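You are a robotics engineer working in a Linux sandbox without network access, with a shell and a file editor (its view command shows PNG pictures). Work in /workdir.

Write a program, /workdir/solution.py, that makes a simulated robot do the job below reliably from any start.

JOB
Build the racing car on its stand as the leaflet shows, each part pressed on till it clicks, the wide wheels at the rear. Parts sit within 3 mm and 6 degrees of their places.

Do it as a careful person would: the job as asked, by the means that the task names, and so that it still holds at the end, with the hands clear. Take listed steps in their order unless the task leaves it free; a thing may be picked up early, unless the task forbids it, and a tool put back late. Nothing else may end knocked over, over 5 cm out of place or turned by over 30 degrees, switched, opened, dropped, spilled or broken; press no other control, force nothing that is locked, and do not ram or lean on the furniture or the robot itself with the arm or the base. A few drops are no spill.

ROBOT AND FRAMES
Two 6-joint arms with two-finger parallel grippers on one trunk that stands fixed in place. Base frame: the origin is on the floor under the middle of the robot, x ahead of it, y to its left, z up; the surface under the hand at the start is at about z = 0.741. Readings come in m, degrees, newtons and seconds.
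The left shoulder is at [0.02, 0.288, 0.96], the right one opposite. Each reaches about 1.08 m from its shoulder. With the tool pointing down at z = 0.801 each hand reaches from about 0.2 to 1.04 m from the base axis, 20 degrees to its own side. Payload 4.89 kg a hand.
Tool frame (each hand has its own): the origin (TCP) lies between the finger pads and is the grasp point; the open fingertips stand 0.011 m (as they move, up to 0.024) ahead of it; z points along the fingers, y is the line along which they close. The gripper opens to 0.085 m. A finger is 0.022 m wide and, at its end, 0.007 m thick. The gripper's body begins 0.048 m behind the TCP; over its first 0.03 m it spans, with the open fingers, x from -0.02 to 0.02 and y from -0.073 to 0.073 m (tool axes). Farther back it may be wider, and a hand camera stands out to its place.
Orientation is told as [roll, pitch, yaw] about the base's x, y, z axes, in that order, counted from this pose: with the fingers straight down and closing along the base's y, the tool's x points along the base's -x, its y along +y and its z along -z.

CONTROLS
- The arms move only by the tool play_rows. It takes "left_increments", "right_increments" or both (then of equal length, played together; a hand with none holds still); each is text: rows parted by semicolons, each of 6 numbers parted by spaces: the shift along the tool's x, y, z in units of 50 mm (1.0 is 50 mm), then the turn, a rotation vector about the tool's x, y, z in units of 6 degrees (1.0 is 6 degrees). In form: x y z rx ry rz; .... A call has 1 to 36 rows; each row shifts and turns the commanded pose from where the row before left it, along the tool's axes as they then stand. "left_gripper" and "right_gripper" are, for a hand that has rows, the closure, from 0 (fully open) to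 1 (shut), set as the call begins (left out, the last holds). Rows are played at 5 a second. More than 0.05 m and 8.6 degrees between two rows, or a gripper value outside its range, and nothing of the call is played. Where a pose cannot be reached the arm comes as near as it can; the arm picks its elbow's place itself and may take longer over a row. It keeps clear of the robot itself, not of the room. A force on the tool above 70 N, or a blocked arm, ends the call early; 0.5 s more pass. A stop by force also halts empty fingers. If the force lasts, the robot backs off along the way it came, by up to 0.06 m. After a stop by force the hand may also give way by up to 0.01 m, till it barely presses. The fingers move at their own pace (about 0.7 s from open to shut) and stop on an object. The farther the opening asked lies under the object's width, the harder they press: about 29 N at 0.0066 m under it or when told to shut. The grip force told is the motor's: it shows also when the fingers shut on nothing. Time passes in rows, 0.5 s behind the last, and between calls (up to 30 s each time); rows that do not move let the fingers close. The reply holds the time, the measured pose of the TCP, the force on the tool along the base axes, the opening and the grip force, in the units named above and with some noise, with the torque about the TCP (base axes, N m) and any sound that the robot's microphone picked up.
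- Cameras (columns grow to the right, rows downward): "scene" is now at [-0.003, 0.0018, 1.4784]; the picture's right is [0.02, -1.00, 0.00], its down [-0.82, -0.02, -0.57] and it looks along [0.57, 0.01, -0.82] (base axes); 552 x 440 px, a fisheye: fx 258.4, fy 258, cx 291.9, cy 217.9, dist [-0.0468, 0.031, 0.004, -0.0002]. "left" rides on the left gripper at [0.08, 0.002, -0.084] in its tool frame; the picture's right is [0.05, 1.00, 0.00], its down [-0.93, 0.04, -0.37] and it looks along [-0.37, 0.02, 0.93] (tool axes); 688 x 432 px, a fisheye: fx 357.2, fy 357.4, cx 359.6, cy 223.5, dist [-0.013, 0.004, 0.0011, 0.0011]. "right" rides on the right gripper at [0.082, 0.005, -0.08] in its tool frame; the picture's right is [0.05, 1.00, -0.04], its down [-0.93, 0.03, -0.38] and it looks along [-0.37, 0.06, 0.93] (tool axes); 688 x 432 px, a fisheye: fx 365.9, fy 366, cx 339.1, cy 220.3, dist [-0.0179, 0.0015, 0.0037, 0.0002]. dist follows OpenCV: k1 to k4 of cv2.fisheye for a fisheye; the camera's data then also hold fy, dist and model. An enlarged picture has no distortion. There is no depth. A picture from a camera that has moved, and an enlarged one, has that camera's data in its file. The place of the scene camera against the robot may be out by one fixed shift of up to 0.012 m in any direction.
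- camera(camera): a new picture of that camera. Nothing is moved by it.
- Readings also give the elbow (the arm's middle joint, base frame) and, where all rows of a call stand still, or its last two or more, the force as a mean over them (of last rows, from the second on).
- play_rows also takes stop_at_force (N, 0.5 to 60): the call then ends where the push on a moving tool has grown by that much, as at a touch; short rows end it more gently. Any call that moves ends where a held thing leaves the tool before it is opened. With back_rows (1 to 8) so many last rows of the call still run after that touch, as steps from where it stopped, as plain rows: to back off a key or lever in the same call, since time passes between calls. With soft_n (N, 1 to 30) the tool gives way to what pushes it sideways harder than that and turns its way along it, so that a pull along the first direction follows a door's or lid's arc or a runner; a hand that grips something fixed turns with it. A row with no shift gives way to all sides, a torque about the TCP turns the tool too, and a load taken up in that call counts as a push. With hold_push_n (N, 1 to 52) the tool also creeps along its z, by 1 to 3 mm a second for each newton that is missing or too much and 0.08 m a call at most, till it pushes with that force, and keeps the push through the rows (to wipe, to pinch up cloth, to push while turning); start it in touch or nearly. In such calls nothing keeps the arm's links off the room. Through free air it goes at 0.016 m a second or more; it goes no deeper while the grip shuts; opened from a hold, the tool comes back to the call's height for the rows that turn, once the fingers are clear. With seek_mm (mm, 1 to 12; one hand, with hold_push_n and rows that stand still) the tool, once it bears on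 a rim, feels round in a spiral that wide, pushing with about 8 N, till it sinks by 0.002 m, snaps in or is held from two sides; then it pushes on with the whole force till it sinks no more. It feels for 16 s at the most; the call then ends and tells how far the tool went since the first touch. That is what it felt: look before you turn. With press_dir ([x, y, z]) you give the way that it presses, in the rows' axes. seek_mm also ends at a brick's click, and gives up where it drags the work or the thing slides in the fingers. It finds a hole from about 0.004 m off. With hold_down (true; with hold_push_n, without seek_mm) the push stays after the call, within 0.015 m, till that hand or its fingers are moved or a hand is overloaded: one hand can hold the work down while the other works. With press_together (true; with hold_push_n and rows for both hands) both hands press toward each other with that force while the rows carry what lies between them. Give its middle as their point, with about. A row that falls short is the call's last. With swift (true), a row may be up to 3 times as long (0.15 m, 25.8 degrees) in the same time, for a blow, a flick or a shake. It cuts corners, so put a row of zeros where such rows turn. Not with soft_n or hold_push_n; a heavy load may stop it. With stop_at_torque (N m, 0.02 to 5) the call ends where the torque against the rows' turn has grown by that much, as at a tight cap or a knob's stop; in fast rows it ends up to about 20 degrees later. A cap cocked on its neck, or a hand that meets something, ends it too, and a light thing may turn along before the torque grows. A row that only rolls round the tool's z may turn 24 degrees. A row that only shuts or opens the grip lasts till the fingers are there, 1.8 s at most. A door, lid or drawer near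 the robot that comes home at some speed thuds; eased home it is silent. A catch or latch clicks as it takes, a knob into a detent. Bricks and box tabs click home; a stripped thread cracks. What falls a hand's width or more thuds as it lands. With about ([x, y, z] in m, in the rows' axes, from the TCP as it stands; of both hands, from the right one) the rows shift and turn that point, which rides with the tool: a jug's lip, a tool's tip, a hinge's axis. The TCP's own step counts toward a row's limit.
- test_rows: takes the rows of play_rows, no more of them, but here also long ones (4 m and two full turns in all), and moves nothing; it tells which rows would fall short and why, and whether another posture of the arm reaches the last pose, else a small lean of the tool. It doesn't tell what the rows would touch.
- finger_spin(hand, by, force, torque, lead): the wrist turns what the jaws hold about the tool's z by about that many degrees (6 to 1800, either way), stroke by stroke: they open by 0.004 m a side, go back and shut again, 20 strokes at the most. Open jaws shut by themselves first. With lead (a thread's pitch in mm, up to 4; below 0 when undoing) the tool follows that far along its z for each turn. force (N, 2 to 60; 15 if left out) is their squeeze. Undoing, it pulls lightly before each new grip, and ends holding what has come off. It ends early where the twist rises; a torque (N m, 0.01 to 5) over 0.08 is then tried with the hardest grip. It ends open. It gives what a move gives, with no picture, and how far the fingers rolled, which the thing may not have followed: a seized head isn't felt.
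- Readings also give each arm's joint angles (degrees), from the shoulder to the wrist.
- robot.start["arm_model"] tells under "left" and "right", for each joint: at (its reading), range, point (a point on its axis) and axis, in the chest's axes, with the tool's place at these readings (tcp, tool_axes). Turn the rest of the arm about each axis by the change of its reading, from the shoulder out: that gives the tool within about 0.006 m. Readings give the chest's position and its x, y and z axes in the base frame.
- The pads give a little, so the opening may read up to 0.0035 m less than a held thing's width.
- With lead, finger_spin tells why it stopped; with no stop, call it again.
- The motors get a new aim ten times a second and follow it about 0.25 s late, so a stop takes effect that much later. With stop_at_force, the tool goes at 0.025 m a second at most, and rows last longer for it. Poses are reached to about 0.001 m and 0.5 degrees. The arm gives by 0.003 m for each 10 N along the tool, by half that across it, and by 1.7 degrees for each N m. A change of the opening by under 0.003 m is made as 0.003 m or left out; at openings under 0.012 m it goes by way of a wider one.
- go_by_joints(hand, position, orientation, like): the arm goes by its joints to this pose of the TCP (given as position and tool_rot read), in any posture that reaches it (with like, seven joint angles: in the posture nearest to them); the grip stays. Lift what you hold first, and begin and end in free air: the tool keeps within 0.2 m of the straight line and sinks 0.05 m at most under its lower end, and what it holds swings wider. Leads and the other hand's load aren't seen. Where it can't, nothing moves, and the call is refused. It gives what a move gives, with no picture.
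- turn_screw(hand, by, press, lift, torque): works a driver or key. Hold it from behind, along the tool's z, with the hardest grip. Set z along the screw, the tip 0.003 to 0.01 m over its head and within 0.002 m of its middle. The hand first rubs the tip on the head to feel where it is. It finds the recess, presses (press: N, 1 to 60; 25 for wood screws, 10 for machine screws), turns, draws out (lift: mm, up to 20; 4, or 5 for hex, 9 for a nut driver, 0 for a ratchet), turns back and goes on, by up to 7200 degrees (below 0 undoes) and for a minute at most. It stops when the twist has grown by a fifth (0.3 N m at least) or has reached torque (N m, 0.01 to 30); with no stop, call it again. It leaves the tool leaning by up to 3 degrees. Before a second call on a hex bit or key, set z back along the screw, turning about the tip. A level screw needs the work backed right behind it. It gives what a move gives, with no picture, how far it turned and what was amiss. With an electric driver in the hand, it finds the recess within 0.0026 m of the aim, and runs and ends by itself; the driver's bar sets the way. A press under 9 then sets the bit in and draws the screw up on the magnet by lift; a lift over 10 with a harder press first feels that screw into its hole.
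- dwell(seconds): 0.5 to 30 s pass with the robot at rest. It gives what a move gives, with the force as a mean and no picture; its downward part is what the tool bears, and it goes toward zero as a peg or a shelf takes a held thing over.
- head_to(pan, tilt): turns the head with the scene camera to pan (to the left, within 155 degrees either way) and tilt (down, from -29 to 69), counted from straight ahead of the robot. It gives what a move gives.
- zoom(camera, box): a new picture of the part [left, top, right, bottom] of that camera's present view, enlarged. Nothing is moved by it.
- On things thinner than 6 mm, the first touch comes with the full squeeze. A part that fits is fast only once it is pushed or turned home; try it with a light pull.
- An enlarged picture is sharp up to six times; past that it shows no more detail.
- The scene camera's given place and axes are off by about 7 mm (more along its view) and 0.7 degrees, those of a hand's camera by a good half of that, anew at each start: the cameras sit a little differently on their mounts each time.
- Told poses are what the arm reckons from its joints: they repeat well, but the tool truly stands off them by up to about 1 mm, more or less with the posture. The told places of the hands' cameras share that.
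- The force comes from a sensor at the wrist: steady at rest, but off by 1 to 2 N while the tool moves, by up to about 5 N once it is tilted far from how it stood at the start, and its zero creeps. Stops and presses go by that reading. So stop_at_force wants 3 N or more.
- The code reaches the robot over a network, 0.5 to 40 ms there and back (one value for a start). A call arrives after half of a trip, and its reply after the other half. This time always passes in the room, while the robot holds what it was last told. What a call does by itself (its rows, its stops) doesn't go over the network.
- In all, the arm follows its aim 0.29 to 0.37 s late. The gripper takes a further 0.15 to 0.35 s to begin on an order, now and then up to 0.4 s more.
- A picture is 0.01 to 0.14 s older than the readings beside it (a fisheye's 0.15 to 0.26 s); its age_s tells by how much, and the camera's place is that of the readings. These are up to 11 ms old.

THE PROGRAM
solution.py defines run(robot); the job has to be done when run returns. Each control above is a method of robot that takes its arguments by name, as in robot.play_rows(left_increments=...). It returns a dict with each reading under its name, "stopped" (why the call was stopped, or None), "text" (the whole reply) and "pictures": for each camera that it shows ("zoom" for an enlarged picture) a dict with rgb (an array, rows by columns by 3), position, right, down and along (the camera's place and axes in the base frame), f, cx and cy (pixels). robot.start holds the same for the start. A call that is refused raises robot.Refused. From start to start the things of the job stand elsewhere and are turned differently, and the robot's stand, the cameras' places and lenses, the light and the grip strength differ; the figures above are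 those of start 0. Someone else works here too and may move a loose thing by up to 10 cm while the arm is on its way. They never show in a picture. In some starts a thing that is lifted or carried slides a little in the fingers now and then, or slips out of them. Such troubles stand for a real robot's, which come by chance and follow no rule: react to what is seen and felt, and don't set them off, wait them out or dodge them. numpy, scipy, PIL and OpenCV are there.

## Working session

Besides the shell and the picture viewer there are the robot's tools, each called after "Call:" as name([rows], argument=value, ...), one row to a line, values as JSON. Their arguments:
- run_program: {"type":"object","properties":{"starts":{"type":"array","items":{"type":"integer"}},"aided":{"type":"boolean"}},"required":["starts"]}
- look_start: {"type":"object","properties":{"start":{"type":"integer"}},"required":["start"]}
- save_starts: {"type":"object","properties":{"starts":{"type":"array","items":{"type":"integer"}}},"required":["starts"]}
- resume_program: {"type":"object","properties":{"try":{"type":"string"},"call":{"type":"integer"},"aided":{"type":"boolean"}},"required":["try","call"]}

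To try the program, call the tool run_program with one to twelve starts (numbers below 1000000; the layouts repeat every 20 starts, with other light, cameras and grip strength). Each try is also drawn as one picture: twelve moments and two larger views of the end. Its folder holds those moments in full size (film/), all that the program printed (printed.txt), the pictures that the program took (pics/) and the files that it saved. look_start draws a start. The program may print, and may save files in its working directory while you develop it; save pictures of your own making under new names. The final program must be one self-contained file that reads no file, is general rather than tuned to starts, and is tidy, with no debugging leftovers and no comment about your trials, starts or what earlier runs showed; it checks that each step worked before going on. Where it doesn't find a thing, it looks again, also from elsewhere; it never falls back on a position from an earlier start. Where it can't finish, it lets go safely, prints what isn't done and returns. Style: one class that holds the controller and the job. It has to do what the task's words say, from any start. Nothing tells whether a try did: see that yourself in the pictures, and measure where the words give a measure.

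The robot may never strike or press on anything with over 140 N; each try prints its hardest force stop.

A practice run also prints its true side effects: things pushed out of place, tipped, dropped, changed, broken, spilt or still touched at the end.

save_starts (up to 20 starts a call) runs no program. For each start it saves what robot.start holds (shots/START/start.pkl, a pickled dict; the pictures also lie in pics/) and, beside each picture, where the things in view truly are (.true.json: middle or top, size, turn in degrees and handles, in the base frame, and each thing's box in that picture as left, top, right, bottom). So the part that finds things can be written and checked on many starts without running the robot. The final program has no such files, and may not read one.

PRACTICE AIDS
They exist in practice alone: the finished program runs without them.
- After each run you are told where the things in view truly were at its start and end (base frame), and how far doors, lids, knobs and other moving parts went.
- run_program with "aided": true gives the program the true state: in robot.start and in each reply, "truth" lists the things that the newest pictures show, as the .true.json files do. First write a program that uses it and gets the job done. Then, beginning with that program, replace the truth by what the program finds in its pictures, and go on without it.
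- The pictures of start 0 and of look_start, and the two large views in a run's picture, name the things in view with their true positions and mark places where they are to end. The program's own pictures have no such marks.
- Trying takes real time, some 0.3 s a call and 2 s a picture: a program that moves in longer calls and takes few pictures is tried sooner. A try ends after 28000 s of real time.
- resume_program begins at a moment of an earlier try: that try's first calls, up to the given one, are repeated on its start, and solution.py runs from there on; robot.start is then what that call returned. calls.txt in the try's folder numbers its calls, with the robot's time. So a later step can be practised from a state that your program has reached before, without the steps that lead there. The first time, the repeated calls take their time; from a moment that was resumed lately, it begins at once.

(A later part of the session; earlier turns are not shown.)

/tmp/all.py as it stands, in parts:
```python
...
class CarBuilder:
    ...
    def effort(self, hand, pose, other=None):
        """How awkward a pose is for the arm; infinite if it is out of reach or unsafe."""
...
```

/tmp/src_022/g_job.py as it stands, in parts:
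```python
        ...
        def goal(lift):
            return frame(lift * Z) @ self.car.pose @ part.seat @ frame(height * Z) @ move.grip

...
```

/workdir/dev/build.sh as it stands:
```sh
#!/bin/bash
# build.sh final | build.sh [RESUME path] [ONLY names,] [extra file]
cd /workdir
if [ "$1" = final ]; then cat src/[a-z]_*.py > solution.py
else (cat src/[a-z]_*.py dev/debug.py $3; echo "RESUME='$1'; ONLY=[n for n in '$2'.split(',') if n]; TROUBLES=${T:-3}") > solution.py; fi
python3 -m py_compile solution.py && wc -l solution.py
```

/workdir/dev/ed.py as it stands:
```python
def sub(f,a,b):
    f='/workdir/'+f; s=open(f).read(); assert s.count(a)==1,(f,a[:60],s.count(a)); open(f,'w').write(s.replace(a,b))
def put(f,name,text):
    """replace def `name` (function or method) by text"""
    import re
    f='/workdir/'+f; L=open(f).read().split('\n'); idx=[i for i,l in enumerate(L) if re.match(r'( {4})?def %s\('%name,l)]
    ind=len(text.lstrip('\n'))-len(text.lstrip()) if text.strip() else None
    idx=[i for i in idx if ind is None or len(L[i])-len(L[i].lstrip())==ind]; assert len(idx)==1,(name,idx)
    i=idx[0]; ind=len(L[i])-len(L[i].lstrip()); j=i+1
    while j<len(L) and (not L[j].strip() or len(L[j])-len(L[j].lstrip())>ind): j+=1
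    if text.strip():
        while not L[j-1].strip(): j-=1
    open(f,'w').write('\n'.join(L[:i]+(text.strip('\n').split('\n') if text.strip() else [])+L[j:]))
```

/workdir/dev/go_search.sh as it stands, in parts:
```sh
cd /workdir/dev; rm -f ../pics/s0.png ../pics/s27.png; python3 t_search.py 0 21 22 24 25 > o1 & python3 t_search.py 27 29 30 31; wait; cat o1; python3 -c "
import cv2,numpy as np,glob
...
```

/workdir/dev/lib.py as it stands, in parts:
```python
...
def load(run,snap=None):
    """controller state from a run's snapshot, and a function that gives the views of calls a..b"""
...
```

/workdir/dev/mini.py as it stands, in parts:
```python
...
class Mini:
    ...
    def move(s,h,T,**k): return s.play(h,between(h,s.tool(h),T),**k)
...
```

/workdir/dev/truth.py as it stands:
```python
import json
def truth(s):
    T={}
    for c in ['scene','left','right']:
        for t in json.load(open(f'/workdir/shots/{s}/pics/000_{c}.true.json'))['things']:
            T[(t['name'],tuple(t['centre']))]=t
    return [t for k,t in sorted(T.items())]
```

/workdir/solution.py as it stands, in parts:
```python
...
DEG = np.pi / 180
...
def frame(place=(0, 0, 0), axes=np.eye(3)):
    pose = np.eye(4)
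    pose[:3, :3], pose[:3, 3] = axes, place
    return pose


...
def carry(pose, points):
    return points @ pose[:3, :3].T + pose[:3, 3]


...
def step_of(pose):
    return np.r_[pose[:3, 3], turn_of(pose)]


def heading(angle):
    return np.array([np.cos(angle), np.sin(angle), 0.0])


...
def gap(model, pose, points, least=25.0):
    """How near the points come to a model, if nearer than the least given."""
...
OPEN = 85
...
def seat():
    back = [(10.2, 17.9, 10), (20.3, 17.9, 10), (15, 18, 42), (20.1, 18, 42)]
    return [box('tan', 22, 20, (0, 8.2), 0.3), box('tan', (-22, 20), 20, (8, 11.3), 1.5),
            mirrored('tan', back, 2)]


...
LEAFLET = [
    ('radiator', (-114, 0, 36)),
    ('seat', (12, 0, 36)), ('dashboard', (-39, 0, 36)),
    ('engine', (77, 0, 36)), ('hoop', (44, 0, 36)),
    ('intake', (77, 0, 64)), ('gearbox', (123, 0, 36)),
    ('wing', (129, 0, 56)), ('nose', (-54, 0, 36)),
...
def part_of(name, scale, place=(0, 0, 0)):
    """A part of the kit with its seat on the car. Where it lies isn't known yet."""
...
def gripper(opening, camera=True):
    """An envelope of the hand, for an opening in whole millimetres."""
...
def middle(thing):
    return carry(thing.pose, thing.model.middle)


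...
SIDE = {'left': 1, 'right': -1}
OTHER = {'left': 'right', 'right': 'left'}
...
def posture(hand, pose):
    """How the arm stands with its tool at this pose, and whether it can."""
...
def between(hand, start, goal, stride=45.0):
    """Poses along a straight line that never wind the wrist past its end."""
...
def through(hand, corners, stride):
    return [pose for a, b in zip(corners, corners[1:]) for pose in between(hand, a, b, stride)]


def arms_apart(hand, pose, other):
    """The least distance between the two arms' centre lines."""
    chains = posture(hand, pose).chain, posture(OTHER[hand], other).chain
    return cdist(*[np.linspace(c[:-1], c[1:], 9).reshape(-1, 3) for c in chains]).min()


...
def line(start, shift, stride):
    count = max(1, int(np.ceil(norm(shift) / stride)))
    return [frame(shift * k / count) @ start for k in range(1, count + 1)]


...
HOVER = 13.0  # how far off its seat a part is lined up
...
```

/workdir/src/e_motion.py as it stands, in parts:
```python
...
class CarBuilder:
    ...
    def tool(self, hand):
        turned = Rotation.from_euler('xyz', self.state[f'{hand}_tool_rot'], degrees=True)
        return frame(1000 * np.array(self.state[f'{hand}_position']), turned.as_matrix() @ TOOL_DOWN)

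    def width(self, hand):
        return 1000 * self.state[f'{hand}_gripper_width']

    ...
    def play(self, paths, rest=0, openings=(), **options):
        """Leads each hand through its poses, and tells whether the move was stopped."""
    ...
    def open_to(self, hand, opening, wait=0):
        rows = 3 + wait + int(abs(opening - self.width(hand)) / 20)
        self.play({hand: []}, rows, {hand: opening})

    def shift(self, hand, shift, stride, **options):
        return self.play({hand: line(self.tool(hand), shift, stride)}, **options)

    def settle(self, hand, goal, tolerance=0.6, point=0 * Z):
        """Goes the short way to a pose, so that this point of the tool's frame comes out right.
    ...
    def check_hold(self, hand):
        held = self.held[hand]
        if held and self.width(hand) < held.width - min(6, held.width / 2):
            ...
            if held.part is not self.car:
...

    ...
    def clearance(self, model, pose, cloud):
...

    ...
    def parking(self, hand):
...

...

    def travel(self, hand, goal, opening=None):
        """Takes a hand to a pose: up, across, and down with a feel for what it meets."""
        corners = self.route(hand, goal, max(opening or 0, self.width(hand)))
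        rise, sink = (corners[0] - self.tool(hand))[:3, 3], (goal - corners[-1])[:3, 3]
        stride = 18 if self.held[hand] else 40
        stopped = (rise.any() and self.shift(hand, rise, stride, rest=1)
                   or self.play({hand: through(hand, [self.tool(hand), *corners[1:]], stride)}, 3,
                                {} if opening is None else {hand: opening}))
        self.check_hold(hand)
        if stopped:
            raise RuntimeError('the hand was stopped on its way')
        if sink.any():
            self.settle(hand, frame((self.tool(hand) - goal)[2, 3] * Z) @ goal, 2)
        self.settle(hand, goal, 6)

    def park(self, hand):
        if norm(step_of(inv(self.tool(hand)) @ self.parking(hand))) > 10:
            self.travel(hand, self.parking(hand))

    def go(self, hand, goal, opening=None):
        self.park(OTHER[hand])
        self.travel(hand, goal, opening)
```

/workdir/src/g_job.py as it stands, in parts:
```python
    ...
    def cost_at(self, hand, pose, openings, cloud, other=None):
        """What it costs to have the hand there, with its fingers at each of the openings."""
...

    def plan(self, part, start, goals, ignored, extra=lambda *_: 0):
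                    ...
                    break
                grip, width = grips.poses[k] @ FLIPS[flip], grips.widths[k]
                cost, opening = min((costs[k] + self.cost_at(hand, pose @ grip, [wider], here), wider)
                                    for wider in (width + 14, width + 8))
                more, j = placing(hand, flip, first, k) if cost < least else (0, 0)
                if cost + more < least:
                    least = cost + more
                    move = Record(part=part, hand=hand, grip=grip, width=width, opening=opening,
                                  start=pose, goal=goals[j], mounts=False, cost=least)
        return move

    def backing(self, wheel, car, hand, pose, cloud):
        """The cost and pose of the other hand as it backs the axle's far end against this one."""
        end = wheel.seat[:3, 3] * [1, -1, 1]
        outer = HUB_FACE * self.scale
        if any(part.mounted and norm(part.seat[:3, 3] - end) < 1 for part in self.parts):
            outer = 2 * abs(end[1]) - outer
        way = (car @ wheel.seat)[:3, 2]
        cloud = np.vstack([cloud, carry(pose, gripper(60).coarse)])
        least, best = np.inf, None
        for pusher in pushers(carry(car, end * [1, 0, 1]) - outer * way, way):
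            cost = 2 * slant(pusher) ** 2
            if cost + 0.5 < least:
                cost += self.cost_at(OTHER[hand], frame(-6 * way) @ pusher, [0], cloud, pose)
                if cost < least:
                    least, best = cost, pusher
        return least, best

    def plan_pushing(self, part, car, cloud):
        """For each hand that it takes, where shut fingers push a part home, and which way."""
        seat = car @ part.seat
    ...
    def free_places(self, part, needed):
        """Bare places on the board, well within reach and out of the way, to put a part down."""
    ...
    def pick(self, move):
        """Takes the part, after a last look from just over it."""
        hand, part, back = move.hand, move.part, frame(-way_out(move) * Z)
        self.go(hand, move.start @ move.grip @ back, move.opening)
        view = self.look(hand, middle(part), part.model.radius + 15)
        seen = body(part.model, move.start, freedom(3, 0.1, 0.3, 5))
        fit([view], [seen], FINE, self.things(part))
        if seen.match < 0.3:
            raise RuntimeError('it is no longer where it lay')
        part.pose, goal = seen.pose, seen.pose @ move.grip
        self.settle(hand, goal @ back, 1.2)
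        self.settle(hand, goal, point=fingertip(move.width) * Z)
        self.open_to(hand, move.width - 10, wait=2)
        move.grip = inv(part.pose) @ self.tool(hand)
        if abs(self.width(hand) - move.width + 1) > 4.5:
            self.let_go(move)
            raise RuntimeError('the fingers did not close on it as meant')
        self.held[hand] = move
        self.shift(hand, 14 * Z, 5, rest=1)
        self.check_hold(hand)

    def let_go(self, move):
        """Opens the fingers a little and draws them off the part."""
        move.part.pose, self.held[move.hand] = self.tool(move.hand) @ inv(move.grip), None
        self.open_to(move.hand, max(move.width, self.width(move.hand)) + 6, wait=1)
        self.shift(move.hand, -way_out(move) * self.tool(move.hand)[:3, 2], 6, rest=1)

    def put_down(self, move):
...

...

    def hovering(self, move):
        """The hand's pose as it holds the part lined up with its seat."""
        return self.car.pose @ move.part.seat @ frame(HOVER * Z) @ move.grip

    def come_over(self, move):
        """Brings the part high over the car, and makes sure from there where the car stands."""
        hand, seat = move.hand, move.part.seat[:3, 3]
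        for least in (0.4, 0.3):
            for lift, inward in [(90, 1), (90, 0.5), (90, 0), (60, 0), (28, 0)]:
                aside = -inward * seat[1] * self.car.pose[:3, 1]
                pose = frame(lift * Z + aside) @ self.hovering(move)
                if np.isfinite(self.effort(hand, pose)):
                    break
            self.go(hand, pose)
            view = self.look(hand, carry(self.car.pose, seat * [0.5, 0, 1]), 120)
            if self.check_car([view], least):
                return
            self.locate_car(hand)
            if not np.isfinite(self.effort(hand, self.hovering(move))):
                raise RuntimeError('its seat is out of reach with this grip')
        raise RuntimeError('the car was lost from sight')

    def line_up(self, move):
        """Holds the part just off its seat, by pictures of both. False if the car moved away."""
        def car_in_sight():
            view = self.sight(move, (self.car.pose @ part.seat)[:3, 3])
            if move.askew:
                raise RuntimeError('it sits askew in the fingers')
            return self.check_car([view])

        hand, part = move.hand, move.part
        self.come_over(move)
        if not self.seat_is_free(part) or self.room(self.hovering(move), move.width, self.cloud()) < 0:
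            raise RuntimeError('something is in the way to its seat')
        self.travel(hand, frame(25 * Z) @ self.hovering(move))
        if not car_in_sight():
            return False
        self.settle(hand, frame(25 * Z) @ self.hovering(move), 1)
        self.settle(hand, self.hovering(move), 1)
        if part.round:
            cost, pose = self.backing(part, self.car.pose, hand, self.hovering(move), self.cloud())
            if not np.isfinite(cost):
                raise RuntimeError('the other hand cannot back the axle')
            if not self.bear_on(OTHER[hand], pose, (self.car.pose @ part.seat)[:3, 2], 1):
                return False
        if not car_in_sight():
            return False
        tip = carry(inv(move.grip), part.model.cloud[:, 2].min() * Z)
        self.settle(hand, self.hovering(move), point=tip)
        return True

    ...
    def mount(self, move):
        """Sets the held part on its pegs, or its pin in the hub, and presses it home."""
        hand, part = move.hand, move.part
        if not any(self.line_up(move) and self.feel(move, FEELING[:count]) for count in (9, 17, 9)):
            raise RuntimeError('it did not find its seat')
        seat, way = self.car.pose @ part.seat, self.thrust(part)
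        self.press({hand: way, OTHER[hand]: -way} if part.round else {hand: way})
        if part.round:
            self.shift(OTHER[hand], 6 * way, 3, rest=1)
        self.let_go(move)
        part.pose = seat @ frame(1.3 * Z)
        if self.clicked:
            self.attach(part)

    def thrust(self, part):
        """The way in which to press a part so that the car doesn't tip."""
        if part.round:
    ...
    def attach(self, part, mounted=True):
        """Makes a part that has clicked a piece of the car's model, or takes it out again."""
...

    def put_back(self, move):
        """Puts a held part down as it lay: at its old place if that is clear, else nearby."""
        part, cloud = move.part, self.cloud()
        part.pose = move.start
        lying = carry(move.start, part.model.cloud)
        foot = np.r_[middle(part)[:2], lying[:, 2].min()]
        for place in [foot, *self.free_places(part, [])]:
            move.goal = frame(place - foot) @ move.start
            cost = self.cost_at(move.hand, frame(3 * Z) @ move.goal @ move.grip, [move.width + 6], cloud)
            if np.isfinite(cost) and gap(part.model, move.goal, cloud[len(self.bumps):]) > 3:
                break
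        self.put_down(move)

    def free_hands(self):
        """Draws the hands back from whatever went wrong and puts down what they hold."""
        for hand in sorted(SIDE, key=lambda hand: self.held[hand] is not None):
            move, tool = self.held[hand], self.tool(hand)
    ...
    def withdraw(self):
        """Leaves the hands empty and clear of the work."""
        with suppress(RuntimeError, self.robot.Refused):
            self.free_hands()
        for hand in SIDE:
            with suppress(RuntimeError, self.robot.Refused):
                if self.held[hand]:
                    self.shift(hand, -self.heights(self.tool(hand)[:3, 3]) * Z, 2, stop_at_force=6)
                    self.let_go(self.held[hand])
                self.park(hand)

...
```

```bash
cd /workdir && cat > /tmp/e1.py <<'EOF'
import sys; sys.path.insert(0,'/workdir/dev')
from ed import *
f='src/e_motion.py'
put(f,'route','''
    def leeway(self, hand, pose, opening, cloud):
        """How much room a hand and what it holds have at this pose."""
        held, room = self.held[hand], self.room(pose, opening, cloud)
        if held:
            room = min(room, self.clearance(held.part.model, pose @ inv(held.grip), cloud))
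        return room

    def in_the_open(self, hand, pose, opening):
        """The pose, or else one close beside it, that nothing overhangs."""
        cloud = self.cloud()
        least = min(4, self.leeway(hand, pose, opening, cloud) - 0.5)
        for radius, angle in [(0, 0), *product((8, 18, 35), range(0, 360, 45))]:
            aside = line(pose, radius * heading(angle * DEG), 4)
            if all(self.leeway(hand, each, opening, cloud) > least
                   for each in aside + line(aside[-1], 110 * Z, 5)):
                return aside[-1]
        return pose

    def route(self, hand, start, goal, opening):
        """Two poses, over the start and over the goal, and any detour, with a clear way between."""
        def clear(pose):
            return (arms_apart(hand, pose, other) > apart
                    and self.leeway(hand, pose, opening, cloud) > 13)

        def raised(level):
            return [frame(max(0, level - pose[2, 3]) * Z) @ pose for pose in (start, goal)]

        other = self.tool(OTHER[hand])
        cloud = np.vstack([self.cloud(), carry(other, gripper(OPEN).coarse)])
        apart = min(130, *(arms_apart(hand, pose, other) - 15 for pose in (start, goal)))
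        usual = np.median([start[2, 3], goal[2, 3], self.board.pose[2, 3] + 140])
        ways = []
        for lift, detour in product(range(-90, 300, 15), (0, 120, 240)):
            corners = raised(usual + lift)
            if detour:
                farther = max(corners, key=lambda pose: pose[0, 3])
                corners.insert(1, frame(detour * SIDE[hand] * Y) @ farther)
            stretched = sum(not posture(hand, corner).fine for corner in corners)
            ways.append((max(lift, -4 * lift) + detour + 500 * stretched, corners))
        for _, corners in sorted(ways, key=lambda way: way[0]):
            if all(map(clear, corners)) and all(map(clear, through(hand, corners, 15))):
                return corners
        return raised(self.board.pose[2, 3] + 200)
''')
put(f,'travel','''
    def travel(self, hand, goal, opening=None):
        """Takes a hand to a pose: up, across, and down with a feel for what it meets."""
        widest = max(opening or 0, self.width(hand))
        corners = ends = [self.tool(hand), goal]
        if self.board:
            ends = [self.in_the_open(hand, pose, widest) for pose in ends]
            corners = self.route(hand, *ends, widest)
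        self.settle(hand, ends[0], 2)
        rise, sink = (corners[0] - ends[0])[:3, 3], (ends[1] - corners[-1])[:3, 3]
        stride = 18 if self.held[hand] else 40
        stopped = (rise.any() and self.shift(hand, rise, stride, rest=1)
                   or self.play({hand: through(hand, [self.tool(hand), *corners[1:]], stride)}, 3,
                                {} if opening is None else {hand: opening}))
        self.check_hold(hand)
        if stopped:
            raise RuntimeError('the hand was stopped on its way')
        if sink.any():
            self.settle(hand, frame((self.tool(hand) - goal)[2, 3] * Z) @ ends[1], 2)
        for pose in ends[1], goal:
            self.settle(hand, pose, 6)
''')
put(f,'park','''
    def park(self, hand):
        if norm(step_of(inv(self.tool(hand)) @ self.parking(hand))) > 10:
            self.travel(hand, self.parking(hand))

    def part_arms(self):
        """Where one arm lies close over the other, parks the upper one."""
        def headroom(hand):
            return min(arms_apart(hand, pose, self.tool(OTHER[hand]))
                       for pose in line(self.tool(hand), 120 * Z, 30))

        if min(map(headroom, SIDE)) < 125:
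            self.park(max(SIDE, key=headroom))
''')
put(f,'go','''
    def go(self, hand, goal, opening=None):
        self.part_arms()
        self.park(OTHER[hand])
        self.travel(hand, goal, opening)
''')
f='src/g_job.py'
sub(f,"""        self.open_to(move.hand, max(move.width, self.width(move.hand)) + 6, wait=1)
""","""        self.open_to(move.hand, max(move.width, self.width(move.hand)) + 6, wait=1)
        self.park(OTHER[move.hand])
""")
sub(f,'''"""Opens the fingers a little and draws them off the part."""''','''"""Opens the fingers a little and, with the other hand away, draws them off the part."""''')
sub(f,"""        self.let_go(move)
        part.pose = seat @ frame(1.3 * Z)
        if self.clicked:
            self.attach(part)
""","""        if self.clicked:
            self.attach(part)
        self.let_go(move)
        part.pose = seat @ frame(1.3 * Z)
""")
sub(f,"start=pose, goal=goals[j], mounts=False, cost=least)","start=pose, goal=goals[j], mounts=False, setbacks=0)")
put(f,'hovering','''
    def hovering(self, move, aside=0 * X):
        """The hand's pose as it holds the part lined up with its seat, or aside of that."""
        return self.car.pose @ frame(aside) @ move.part.seat @ frame(HOVER * Z) @ move.grip
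''')
sub(f,"""        self.settle(hand, frame(25 * Z) @ self.hovering(move), 1)
        self.settle(hand, self.hovering(move), 1)
""","""        outline = carry(part.seat @ frame(HOVER * Z), part.model.rim)
        aside = max(0 * X, 3 * X, -3 * X, key=lambda s: gap(self.car.model, frame(-s), outline, 3))
        for lift in 25, 0:
            self.settle(hand, self.hovering(move, aside + lift * Z), 1)
""")
sub(f,"self.travel(hand, frame(25 * Z) @ self.hovering(move))","self.travel(hand, self.hovering(move, 25 * Z))")
sub(f,"""                aside = -inward * seat[1] * self.car.pose[:3, 1]
                pose = frame(lift * Z + aside) @ self.hovering(move)
""","""                pose = self.hovering(move, lift * Z - inward * seat[1] * Y)
""")
put(f,'put_back','''
    def put_back(self, move):
        """Puts a held part down as it lay: at its old place if that works, else nearby."""
        def clear(goal):
            cost = self.cost_at(move.hand, frame(3 * Z) @ goal @ move.grip, [move.width + 6], cloud)
            return np.isfinite(cost) and gap(part.model, goal, cloud[len(self.bumps):]) > 3

        part, cloud = move.part, self.cloud()
        part.pose = move.start
        foot = np.r_[middle(part)[:2], carry(move.start, part.model.cloud)[:, 2].min()]
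        goals = [frame(place - foot) @ move.start for place in [foot, *self.free_places(part, [])]]
        goals = list(filter(clear, goals)) or goals
        move.goal = goals[move.setbacks % len(goals)]
        move.setbacks += 1
        self.put_down(move)
''')
sub(f,"""        with suppress(RuntimeError, self.robot.Refused):
            self.free_hands()
        for hand in SIDE:""","""        with suppress(RuntimeError, self.robot.Refused):
            self.free_hands()
            self.part_arms()
        for hand in SIDE:""")
EOF
python3 /tmp/e1.py && dev/build.sh final && cat dev/lib.py && grep -n "cost" dev/t_plan.py | head; python3 - <<'EOF'
import sys; sys.path.insert(0,'/workdir')
from solution import *
import solution as S
sc=0.96
class B(CarBuilder):
    def __init__(s): pass
b=B(); b.scale=sc; b.car=part_of('chassis',sc); b.parts=[part_of(n,sc,p) for n,p in LEAFLET]
for part in b.parts:
    outline = carry(part.seat @ frame(HOVER * Z), part.model.rim)
    g=[round(gap(b.car.model, frame(-s), outline, 6),1) for s in (0*X,3*X,-3*X)]
    aside = max(0 * X, 3 * X, -3 * X, key=lambda s: gap(b.car.model, frame(-s), outline, 3))
    shaft=[round(min(gap(b.car.model, frame(-aside-h*Z), outline, 9),gap(part.model,frame(aside+h*Z)@part.seat@frame(HOVER*Z),b.car.model.cloud,9)),1) for h in (0,5,10,15,20,25)]
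    top=[round(gap(part.model,frame(h*Z)@part.seat@frame(HOVER*Z),b.car.model.cloud,20),1) for h in (25,35,45)]
    print(part.name,g,aside,shaft,top)
    b.attach(part)
EOF
```

```text
2178 solution.py
import glob,pickle,os,sys,time,json
os.environ['OMP_NUM_THREADS']='1'; os.environ['OPENBLAS_NUM_THREADS']='1'
open("/tmp/all.py","w").write("".join(open(_f).read() for _f in sorted(glob.glob("/workdir/src/[a-z]_*.py")))); exec(compile("".join(open(_f).read() for _f in sorted(glob.glob("/workdir/src/[a-z]_*.py"))),"/tmp/all.py","exec"))
np.set_printoptions(suppress=True,linewidth=200,precision=2)
from truth import truth
RUNS={int(d.split('start')[1]):d for d in sorted(glob.glob('/workdir/runs/009_*')+glob.glob('/workdir/runs/010_*'))}
def pic(s,n): return pickle.load(open(f'{RUNS[s]}/{n}.pkl','rb'))
def toolof(st,h): return frame(np.array(st[h+'_position'])*1000,Rotation.from_euler('xyz',st[h+'_tool_rot'],degrees=True).as_matrix()@TOOL_DOWN)
def six(T): return step_of(T)*[1,1,1,57.3,57.3,57.3]
def overlay(v,things,size=400,others=(),crop=True,gamma=.7):
    im=(255*(v.rgb[:,:,::-1]/255.)**gamma).astype(np.uint8)
    U=[project(v,carry(inv(v.pose)@t.pose,visible_edges(v,t,[*things,*others])[0])) for t in things]
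    u=project(v,carry(inv(v.pose)@things[0].pose,things[0].model.cloud))
    lo,hi=(u.min(0),u.max(0)) if crop else (np.zeros(2),v.size*1.)
    k=size/((hi-lo).max()*(1.3 if crop else 1)); A=np.c_[-np.eye(2)*k,size/2+k*(lo+hi)/2]
    im=cv2.warpAffine(im,A,(size,size),flags=cv2.INTER_LINEAR)
    for u,c in zip(U,[(0,255,0),(255,0,255),(0,255,255)]*9):
        for p in u@A[:,:2].T+A[:,2]: cv2.circle(im,tuple(int(x) for x in np.round(p*16)),12,c,-1,cv2.LINE_AA,4)
    return im
def sheet(ims,cols,name='m'):
    ims=list(ims)
    while len(ims)%cols: ims.append(0*ims[0])
    cv2.imwrite(f'/workdir/pics/{name}.png',np.vstack([np.hstack(ims[i:i+cols]) for i in range(0,len(ims),cols)]))
def shot(run,k,corr=np.eye(4)):
    f=sorted(glob.glob(glob.glob('/workdir/runs/%s*'%run)[0]+'/pics/*zoom*.png'))[k]; j=json.load(open(f[:-4]+'.json')); j['rgb']=cv2.imread(f)[:,:,::-1]; return view_of(j,corr)
def load(run,snap=None):
    """controller state from a run's snapshot, and a function that gives the views of calls a..b"""
    R=glob.glob('/workdir/runs/%s*'%run)[0] if not os.path.isdir('/workdir/runs/'+run) else '/workdir/runs/'+run
    snaps=sorted(int(f.split('snap')[-1][:-4]) for f in glob.glob(R+'/snap*.pkl'))
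    f=snap if isinstance(snap,str) else R+'/snap%d.pkl'%([snaps[0]]+[k for k in snaps if snap is None or k<=snap])[-1]
    d=CarBuilder.__new__(CarBuilder); vars(d).update(pickle.load(open(f,'rb')))
    for p,(n,place) in zip(d.parts,LEAFLET): vars(p).update({k:v for k,v in vars(part_of(n,d.scale,place)).items() if k not in('pose','mounted')})
    Zs=[l.split() for l in open(R+'/log.txt') if ' zoom ' in l]; F=sorted(glob.glob(R+'/pics/*zoom.png'),key=lambda f:int(f.split('/')[-1].split('_')[0]))[-len(Zs):]
    def views(a,b=None,dist=None):
        out=[]
        for z,f in zip(Zs,F):
            if a<=int(z[0])<=(b or a):
                h=z[3].strip("',"); j=json.load(open(f[:-4]+'.json')); j['rgb']=cv2.imread(f)[:,:,::-1]
                if h=='scene': continue
                v=view_of(j,d.corrections[h]); v.hand=h; v.tool=camera_pose(j)@inv(d.mounts[h]); v.screens=[body(gripper(85,camera=False),v.tool)]
                prepare(v,dist or (v.pose[2,3]-d.board.pose[2,3])/-(v.pose[:3,:3]@unit([*(v.size/2-v.centre),v.focal]))[2],*d.ground_hues[h]); out.append(v)
        return out
    return d,views
31:            if not m.mounts or a>25 or b>(25 if p.round else 5) or m.cost>18: o+=':%s%s%.0f/%.0fc%.0f'%('' if m.part is p else m.part.name[:4].upper(),m.hand[0].upper() if m.mounts else m.hand[0],a,b,m.cost)
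radiator [np.float64(6.0), np.float64(6.0), np.float64(6.0)] [0. 0. 0.] [np.float64(6.2), np.float64(9.0), np.float64(9.0), np.float64(9.0), np.float64(9.0), np.float64(9.0)] [np.float64(20.0), np.float64(20.0), np.float64(20.0)]
seat [np.float64(3.0), np.float64(3.0), np.float64(3.0)] [0. 0. 0.] [np.float64(2.9), np.float64(2.9), np.float64(2.9), np.float64(6.9), np.float64(9.0), np.float64(9.0)] [np.float64(16.9), np.float64(20.0), np.float64(20.0)]
dashboard [np.float64(2.0), np.float64(2.0), np.float64(2.0)] [0. 0. 0.] [np.float64(1.9), np.float64(1.9), np.float64(2.2), np.float64(6.9), np.float64(9.0), np.float64(9.0)] [np.float64(16.9), np.float64(20.0), np.float64(20.0)]
engine [np.float64(6.0), np.float64(6.0), np.float64(6.0)] [0. 0. 0.] [np.float64(6.3), np.float64(9.0), np.float64(9.0), np.float64(9.0), np.float64(9.0), np.float64(9.0)] [np.float64(19.1), np.float64(19.1), np.float64(19.8)]
hoop [np.float64(2.4), np.float64(0.8), np.float64(0.3)] [0. 0. 0.] [np.float64(1.8), np.float64(1.8), np.float64(2.9), np.float64(3.3), np.float64(3.3), np.float64(3.3)] [np.float64(3.3), np.float64(5.8), np.float64(15.8)]
intake [np.float64(6.0), np.float64(6.0), np.float64(3.8)] [0. 0. 0.] [np.float64(6.3), np.float64(6.7), np.float64(7.4), np.float64(9.0), np.float64(9.0), np.float64(9.0)] [np.float64(10.4), np.float64(13.5), np.float64(20.0)]
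gearbox [np.float64(2.2), np.float64(5.2), np.float64(-0.8)] [3. 0. 0.] [np.float64(5.1), np.float64(5.1), np.float64(5.1), np.float64(5.1), np.float64(6.0), np.float64(6.8)] [np.float64(4.8), np.float64(6.2), np.float64(8.1)]
wing [np.float64(6.0), np.float64(6.0), np.float64(5.4)] [0. 0. 0.] [np.float64(5.6), np.float64(9.0), np.float64(9.0), np.float64(9.0), np.float64(9.0), np.float64(9.0)] [np.float64(17.3), np.float64(20.0), np.float64(20.0)]
nose [np.float64(1.0), np.float64(-1.5), np.float64(4.0)] [-3. -0. -0.] [np.float64(-1.2), np.float64(3.8), np.float64(4.2), np.float64(4.8), np.float64(4.8), np.float64(6.4)] [np.float64(6.4), np.float64(16.4), np.float64(20.0)]
rear wheel [np.float64(3.6), np.float64(3.6), np.float64(3.6)] [0. 0. 0.] [np.float64(3.6), np.float64(3.6), np.float64(3.6), np.float64(5.3), np.float64(9.0), np.float64(9.0)] [np.float64(13.0), np.float64(13.2), np.float64(11.1)]
front wheel [np.float64(3.6), np.float64(3.6), np.float64(3.6)] [0. 0. 0.] [np.float64(3.6), np.float64(3.6), np.float64(3.6), np.float64(5.3), np.float64(9.0), np.float64(9.0)] [np.float64(13.0), np.float64(14.1), np.float64(20.0)]
rear wheel [np.float64(3.6), np.float64(3.6), np.float64(3.6)] [0. 0. 0.] [np.float64(3.6), np.float64(3.6), np.float64(3.6), np.float64(5.3), np.float64(9.0), np.float64(9.0)] [np.float64(13.0), np.float64(13.2), np.float64(11.1)]
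front wheel [np.float64(3.6), np.float64(3.6), np.float64(3.6)] [0. 0. 0.] [np.float64(3.6), np.float64(3.6), np.float64(3.6), np.float64(5.3), np.float64(9.0), np.float64(9.0)] [np.float64(13.0), np.float64(14.1), np.float64(20.0)]
```

```bash
cd /workdir && sed -i 's/ or m.cost>18//; s/c%.0f'"'"'%(/'"'"'%(/; s/,a,b,m.cost)/,a,b)/' dev/t_plan.py && ls runs/024_start11/*.pkl | tr '\n' ' '; grep -n "nose" runs/024_start11/out.txt | head -8; grep -n TROUBLE runs/024_start11/out.txt | head -4 | cut -c1-200; echo; grep -n "TROUBLE\|wheel" runs/024_start2/out.txt | head -20 | cut -c1-170
```

```text
runs/024_start11/snap125.pkl runs/024_start11/snap163.pkl runs/024_start11/snap238.pkl runs/024_start11/snap272.pkl runs/024_start11/snap299.pkl runs/024_start11/snap332.pkl runs/024_start11/snap361.pkl runs/024_start11/snap410.pkl runs/024_start11/snap42.pkl runs/024_start11/snap433.pkl runs/024_start11/snap74.pkl 123:#417 inspect nose [737.  98. 773.] up [0. 0. 1.] moved 1.4 0 [-0.2 -0.7  0.8] m0.86
124:#417 pick nose right w49.6+14 tip [-29.4   0.    8.7] z [ 0.  0. -1.] x [1. 0. 0.] slant 0 0
9:#74 TROUBLE pick:2188 pick:1796 it is no longer where it lay
129:#433 TROUBLE mount:1940 <genexpr>:1940 line_up:2202 line_up:1886 settle:1235 the hand met something

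54:#218 TROUBLE pick:2188 pick:1796 it is no longer where it lay
137:#443 inspect rear wheel [595. -91. 788.] up [1. 0. 0.] moved 1.8 0 [-0.1  1.2  0.5] m0.80
138:#443 pick rear wheel right w55.4+14 tip [ 1.4 -0.8  1. ] z [-0.75  0.43 -0.5 ] x [ 0.4 -0.2 -0.9] slant 41 41
148:#479 MOUNTED rear wheel
150:#511 TROUBLE locate:1563 inspect:2184 inspect:1535 look_round:2181 look_round:1376 go:1334 park:1331 travel:1327 settle:1238 the hand fell short of its pose
152:#544 TROUBLE locate:1563 inspect:2184 inspect:1535 look_round:2181 look_round:1376 go:1334 park:1331 travel:1327 settle:1238 the hand fell short of its pose
154:#608 TROUBLE locate:1563 inspect:2184 inspect:1535 look_round:2181 look_round:1376 go:1334 park:1331 travel:1327 settle:1238 the hand fell short of its pose
156:#672 TROUBLE locate:1563 inspect:2184 inspect:1535 look_round:2181 look_round:1376 go:1334 park:1331 travel:1327 settle:1238 the hand fell short of its pose
```

```bash
cd /workdir && dev/lg 024_start2 462 484 210; dev/lg 024_start11 428 436 210
```

```text
462 n=20 left_g=1.0 l p[599.4 -78.4 1109.2] r[-19.9 7.4 -83.7] F[-0.9 0.9 0.8] w0.0 g50 
463 n=3 sf=8 l p[599.5 -80.1 1108.9] r[-19.8 7.3 -83.7] F[-0.6 0.5 0.9] w0.0 g52 
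464 n=36 sf=8 l p[600. -80.9 1001.1] r[-20. 7.4 -83.7] F[-0.3 0.3 1.2] w0.0 g51 
465 n=36 sf=8 l p[599.7 -80.6 854.2] r[-20. 7.4 -83.7] F[-0.5 1.2 1.8] w0.0 g51 
466 n=11 sf=8 l p[599.7 -80.3 846.1] r[-20. 7.4 -83.7] F[-0.8 1.2 1.6] w0.0 g51 
467 zoom
## car [-0.32 -1.89 -0.45 0.19] m0.53 len1428
468 n=11 sf=8 l p[599.2 -74.6 819.4] r[-20. 7.4 -83.7] F[-0.5 0.3 1.7] w0.0 g51 
469 n=5 sf=8 l p[598.2 -67.4 819.3] r[-20. 7.4 -83.7] F[-1. -0.6 1.1] w0.0 g60 
470 zoom
## sight [0.25 0.19 0.14 -0.03 -0.17 0.19] m [0.67 0.67 0.67 0.68 0.67]
## car [-0.2 -0.2 0.08 -0.07] m0.55 len1068
471 n=3 sf=8 r p[558.5 84.4 820. ] r[-33.7 25.1 82.4] F[2.3 -1.8 -1.6] w55.5 g58 
472 n=3 sf=8 r p[558.5 85.4 818.8] r[-33.7 25.1 82.4] F[1.2 -2.1 -1.2] w55.5 g58 
473 n=29 sf=6 r p[560. 72.6 818.8] r[-33.7 25. 82.6] F[0.9 -1.5 -1.3] w55.5 g58 stopped in row 21 (right hand): force 
## touch at [-0.48 -0.51 0.65 -0.04 0.17 -0.18] tries 1
474 n=5 n=5 l p[597.7 -67.6 819.5] r[-19.9 6.7 -83.6] F[-0.2 -13. 0.6] w0.0 g59 r p[559.8 72.3 819.1] r[-33.6 24.7 82.8] F[0.1 10.7 -2.5] w55.5 g58 
475 n=4 n=4 l p[596.2 -66.9 819.4] r[-20. 6.4 -83.5] F[-0.4 -18.7 0.7] w0.0 g60 r p[559.4 71.9 819.9] r[-33.5 24.5 82.9] F[-1.5 16.5 -2.7] w55.5 g58 ['heard: snap']
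476 n=6 n=6 l p[596.3 -66.7 819.3] r[-20. 7.3 -83.7] F[-1.4 -2.6 1.1] w0.0 g60 r p[559.5 72.9 819. ] r[-33.7 25. 82.7] F[1.4 -0.1 -4.7] w55.5 g58 
## press True peak 19 steps 2 sunk -0.4 after [1.4 -0.1 -4.7]
477 n=3 l p[597.3 -71.9 819.1] r[-20. 7.5 -83.7] F[-0.9 0.4 0.5] w0.0 g51 
478 n=4 n=0.28 r p[559.4 72.6 819.9] r[-33.7 25. 82.6] F[0.9 -1.9 -1.8] w62.3 g0 
479 n=8 r p[539.5 89.5 850.4] r[-33.7 25. 82.7] F[0.9 -2. -1.7] w62.3 g0 
## MOUNTED rear wheel
## snap t1222 cpu170
480 n=4 r p[538.5 89.3 893.1] r[-33.7 25. 82.7] F[0.6 -1.7 -1.7] w62.3 g0 
481 n=20 r p[538.7 88.4 892.8] r[-33.8 25. 82.6] F[0.2 -1.6 -2.5] w61.9 g0 
482 n=36 sf=8 r p[538.7 88.6 894. ] r[-33.7 25. 82.1] F[0.2 -1. -1.9] w62.3 g0 
483 n=36 sf=8 r p[538.7 88.6 894. ] r[-33.8 25. 82.1] F[0. -1. -2.3] w62.3 g0 
484 n=36 sf=8 r p[538.7 88.6 894. ] r[-33.8 25. 82.1] F[0. -1.4 -2.3] w62.3 g0 
428 zoom
## car [0.45 0.47 0.03 0.15] m0.51 len1055
429 n=5 r p[711.2 -184.1 900.6] r[0.3 0.3 -86.8] F[1.1 -0.3 -0.2] w50.0 g79 
430 n=14 sf=8 r p[711.7 -185.7 863.6] r[0.3 0.3 -86.8] F[1.6 -0.3 -0.7] w50.0 g80 
431 zoom
## sight [-0.35 -0.64 0.06 -0.35 -0.18 -0.07] m [0.75 0.75 0.75 0.76 0.75]
## car [-0.04 -0.43 0.57 -0.05] m0.68 len734
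432 n=10 sf=8 r p[710.4 -184.8 846.1] r[0.2 0.3 -86.8] F[1.8 -0.5 1.4] w50.0 g79 stopped in row 7 (right hand): force 
433 n=8 sf=8 r p[711.4 -184.7 845.7] r[0.1 0.7 -86.6] F[1.5 -0.7 0.6] w50.0 g80 stopped in row 5 (right hand): force 
## TROUBLE mount:1940 <genexpr>:1940 line_up:2202 line_up:1886 settle:1235 the hand met something
## snap t1054 cpu115
434 n=5 r p[710.7 -184.4 905.5] r[0. 0.2 -86.6] F[2.6 0.2 0.4] w50.0 g79 
435 n=23 r p[733.1 87.3 906.9] r[0.1 0.1 66.2] F[1.2 -0.1 -0.1] w50.0 g80 
436 n=33 sf=8 r p[733.8 87.4 891.3] r[0. 0.2 66.2] F[1.2 -0.3 1.1] w50.0 g80 stopped in row 11 (right hand): force 
```

```bash
cd /workdir && cat > /tmp/e2.py <<'EOF'
import sys; sys.path.insert(0,'/workdir/dev')
from ed import *
f='src/g_job.py'
sub(f,"""                cost += self.cost_at(OTHER[hand], frame(-6 * way) @ pusher, [0], cloud, pose)
                if cost < least:
                    least, best = cost, pusher
""","""                cost += self.cost_at(OTHER[hand], frame(-6 * way) @ pusher, [0], cloud, pose)
                for each, own, other in (hand, pose, pusher), (OTHER[hand], pusher, pose):
                    hemmed_in = cost < least and np.isinf(self.effort(each, frame(70 * Z) @ own, other))
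                    cost += 6 * hemmed_in
                if cost < least:
                    least, best = cost, pusher
""")
EOF
python3 /tmp/e2.py; cat > dev/t_tmp.py <<'EOF'
from lib import *
d,views=load('024_start11',433)
m=d.held['right']; m.setbacks=0
for name,pose in [('now',d.tool('right')),('old place',frame(16*Z)@m.start@m.grip)]:
    t=time.time(); p=d.in_the_open('right',pose,50); print(name,(p-pose)[:3,3],time.time()-t)
t=time.time(); c=d.route('right',d.tool('right'),p,50); print([k[:3,3] for k in c],time.time()-t)
t=time.time(); p=d.in_the_open('left',d.tool('left'),85); print(time.time()-t)
d,views=load('024_start2',479)
print({h:min(arms_apart(h,p,d.tool(OTHER[h])) for p in line(d.tool(h),120*Z,30)) for h in SIDE})
t=time.time(); c=d.route('left',d.tool('left'),d.parking('left'),0); print([k[:3,3] for k in c],time.time()-t)
d,views=load('024_start2',511)
print({h:min(arms_apart(h,p,d.tool(OTHER[h])) for p in line(d.tool(h),120*Z,30)) for h in SIDE})
EOF
cd dev && python3 t_tmp.py; cat t_plan.py
```

```text
now [0. 0. 0.] 0.06054854393005371
old place [5.66 5.66 0.  ] 0.09228134155273438
[array([ 711.4, -184.7,  905.7]), array([738.51,  92.98, 905.7 ])] 0.09546113014221191
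0.026127338409423828
{'left': np.float64(147.950519748132), 'right': np.float64(31.652354598335258)}
[array([ 597.3 ,  -71.9 , 1034.05]), array([ 597.3 ,   48.1 , 1034.05]), array([ 400.,  380., 1060.])] 0.7604680061340332
{'left': np.float64(107.43021050448255), 'right': np.float64(25.828952662724497)}
from lib import *
NAMES={'chassis':'chassis','radiator':'radiator','nose':'nose','seat':'seat','dashboard':'dashboard','hoop':'hoop','engine':'engine','intake':'intake','gearbox':'gearbox','wing':'wing','front':'front wheel','rear racing':'rear wheel'}
def world(s,seed=0):
    rng=np.random.default_rng(s+100*seed); T=list({(t['name'],tuple(t['centre'])):t for t in truth(s)+truth(s+20)}.values())
    b=[t for t in T if 'project' in t['name']][0]; c=[t for t in T if 'chassis' in t['name']][0]; z=c['foot_top_z'][0]
    d=CarBuilder.__new__(CarBuilder); d.held=dict.fromkeys(SIDE); d.scale=c['size'][0]/.289
    d.board=Record(pose=frame([*np.array(b['centre'][:2])*1000,z*1000])@turn(Z*(b['yaw']+90)*DEG),half=np.array(b['size'][1::-1])*500)
    d.car=part_of('chassis',d.scale); d.car.pose=frame([*np.array(c['centre'][:2])*1000,z*1000])@turn(Z*c['yaw']*DEG)
    d.leaflet=[body(shape([solid('grey',[(d.board.half[0]+25+x,y,zz-12) for y in (-230,200) for x,zz in [(0,0),(0,5),(160,290),(200,290),(200,0)]])],spacing=6),d.board.pose)]
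    d.parts=[part_of(n,d.scale,p) for n,p in LEAFLET]; d.mounts={h:frame([80,0,-84]) for h in SIDE}
    d.bumps=np.vstack([carry(d.board.pose,grid(frame([-115,y+k,8]),(14,4),2).reshape(-1,3)) for y in (-215,-110,105,210) for k in (-19,19)])
    for p in d.parts:
        m=[t for t in T if any(k in t['name'] and v==p.name for k,v in NAMES.items())]
        if not m: p.pose=None; continue
        t=m[0]; T=[q for q in T if not(q['name']==t['name'] and norm(np.subtract(q['centre'],t['centre']))<.02)]
        lie=p.lies[0] if t['tilt']<45 else max(p.lies,key=lambda l:l[2,0])
        p.pose=frame([*np.array(t['centre'][:2])*1000,z*1000])@turn(Z*((t['yaw']+(90 if p.round else 0))*DEG if p.round or not seed else rng.uniform(0,7)))@lie
        p.pose[2,3]-=d.heights(carry(p.pose,p.model.cloud)).min()
    return d
if __name__=='__main__':
  for s in eval(sys.argv[1]):
    d=world(s,int(sys.argv[2])); out=[]; t0=time.time()
    for p in d.parts:
        t=time.time(); o=p.name[:4]; d.choose_nearer(p)
        for k in range(5 if p.pose is not None else 0):
            try:
                c=middle(p); h=nearer_hand(c); dx,dy,_=c-shoulder(h); [d.viewpoint(h,c,unit(.6*heading(np.arctan2(dy,dx)+a*DEG)-Z),240) for a in (-110,0,110)]
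                m=d.next_move(p)
            except RuntimeError as e: o+=' FAIL(%s %s)'%(str(e)[-7:],middle(p).round()); break
            a,b=slant(m.start@m.grip)/DEG,slant(m.goal@m.grip)/DEG
            if not m.mounts or a>25 or b>(25 if p.round else 5): o+=':%s%s%.0f/%.0f'%('' if m.part is p else m.part.name[:4].upper(),m.hand[0].upper() if m.mounts else m.hand[0],a,b)
            if m.mounts: break
            m.part.pose=m.goal
        d.attach(p)
        if time.time()-t>12: o+='(%.0fs)'%(time.time()-t)
        if len(o)>4 and not(p.name in('wing','dashboard','radiator') and len(o)==14): out.append(o)
    print(s,six(d.car.pose)[[0,1,5]].astype(int),'%.0fs'%(time.time()-t0),*out,flush=True)
```

```bash
cd /workdir && T=6 dev/build.sh && df -h /workdir | tail -1 && du -sh runs
```

```text
2278 solution.py
/dev/vda        252G   21G   61G  26% /
19G	runs
```

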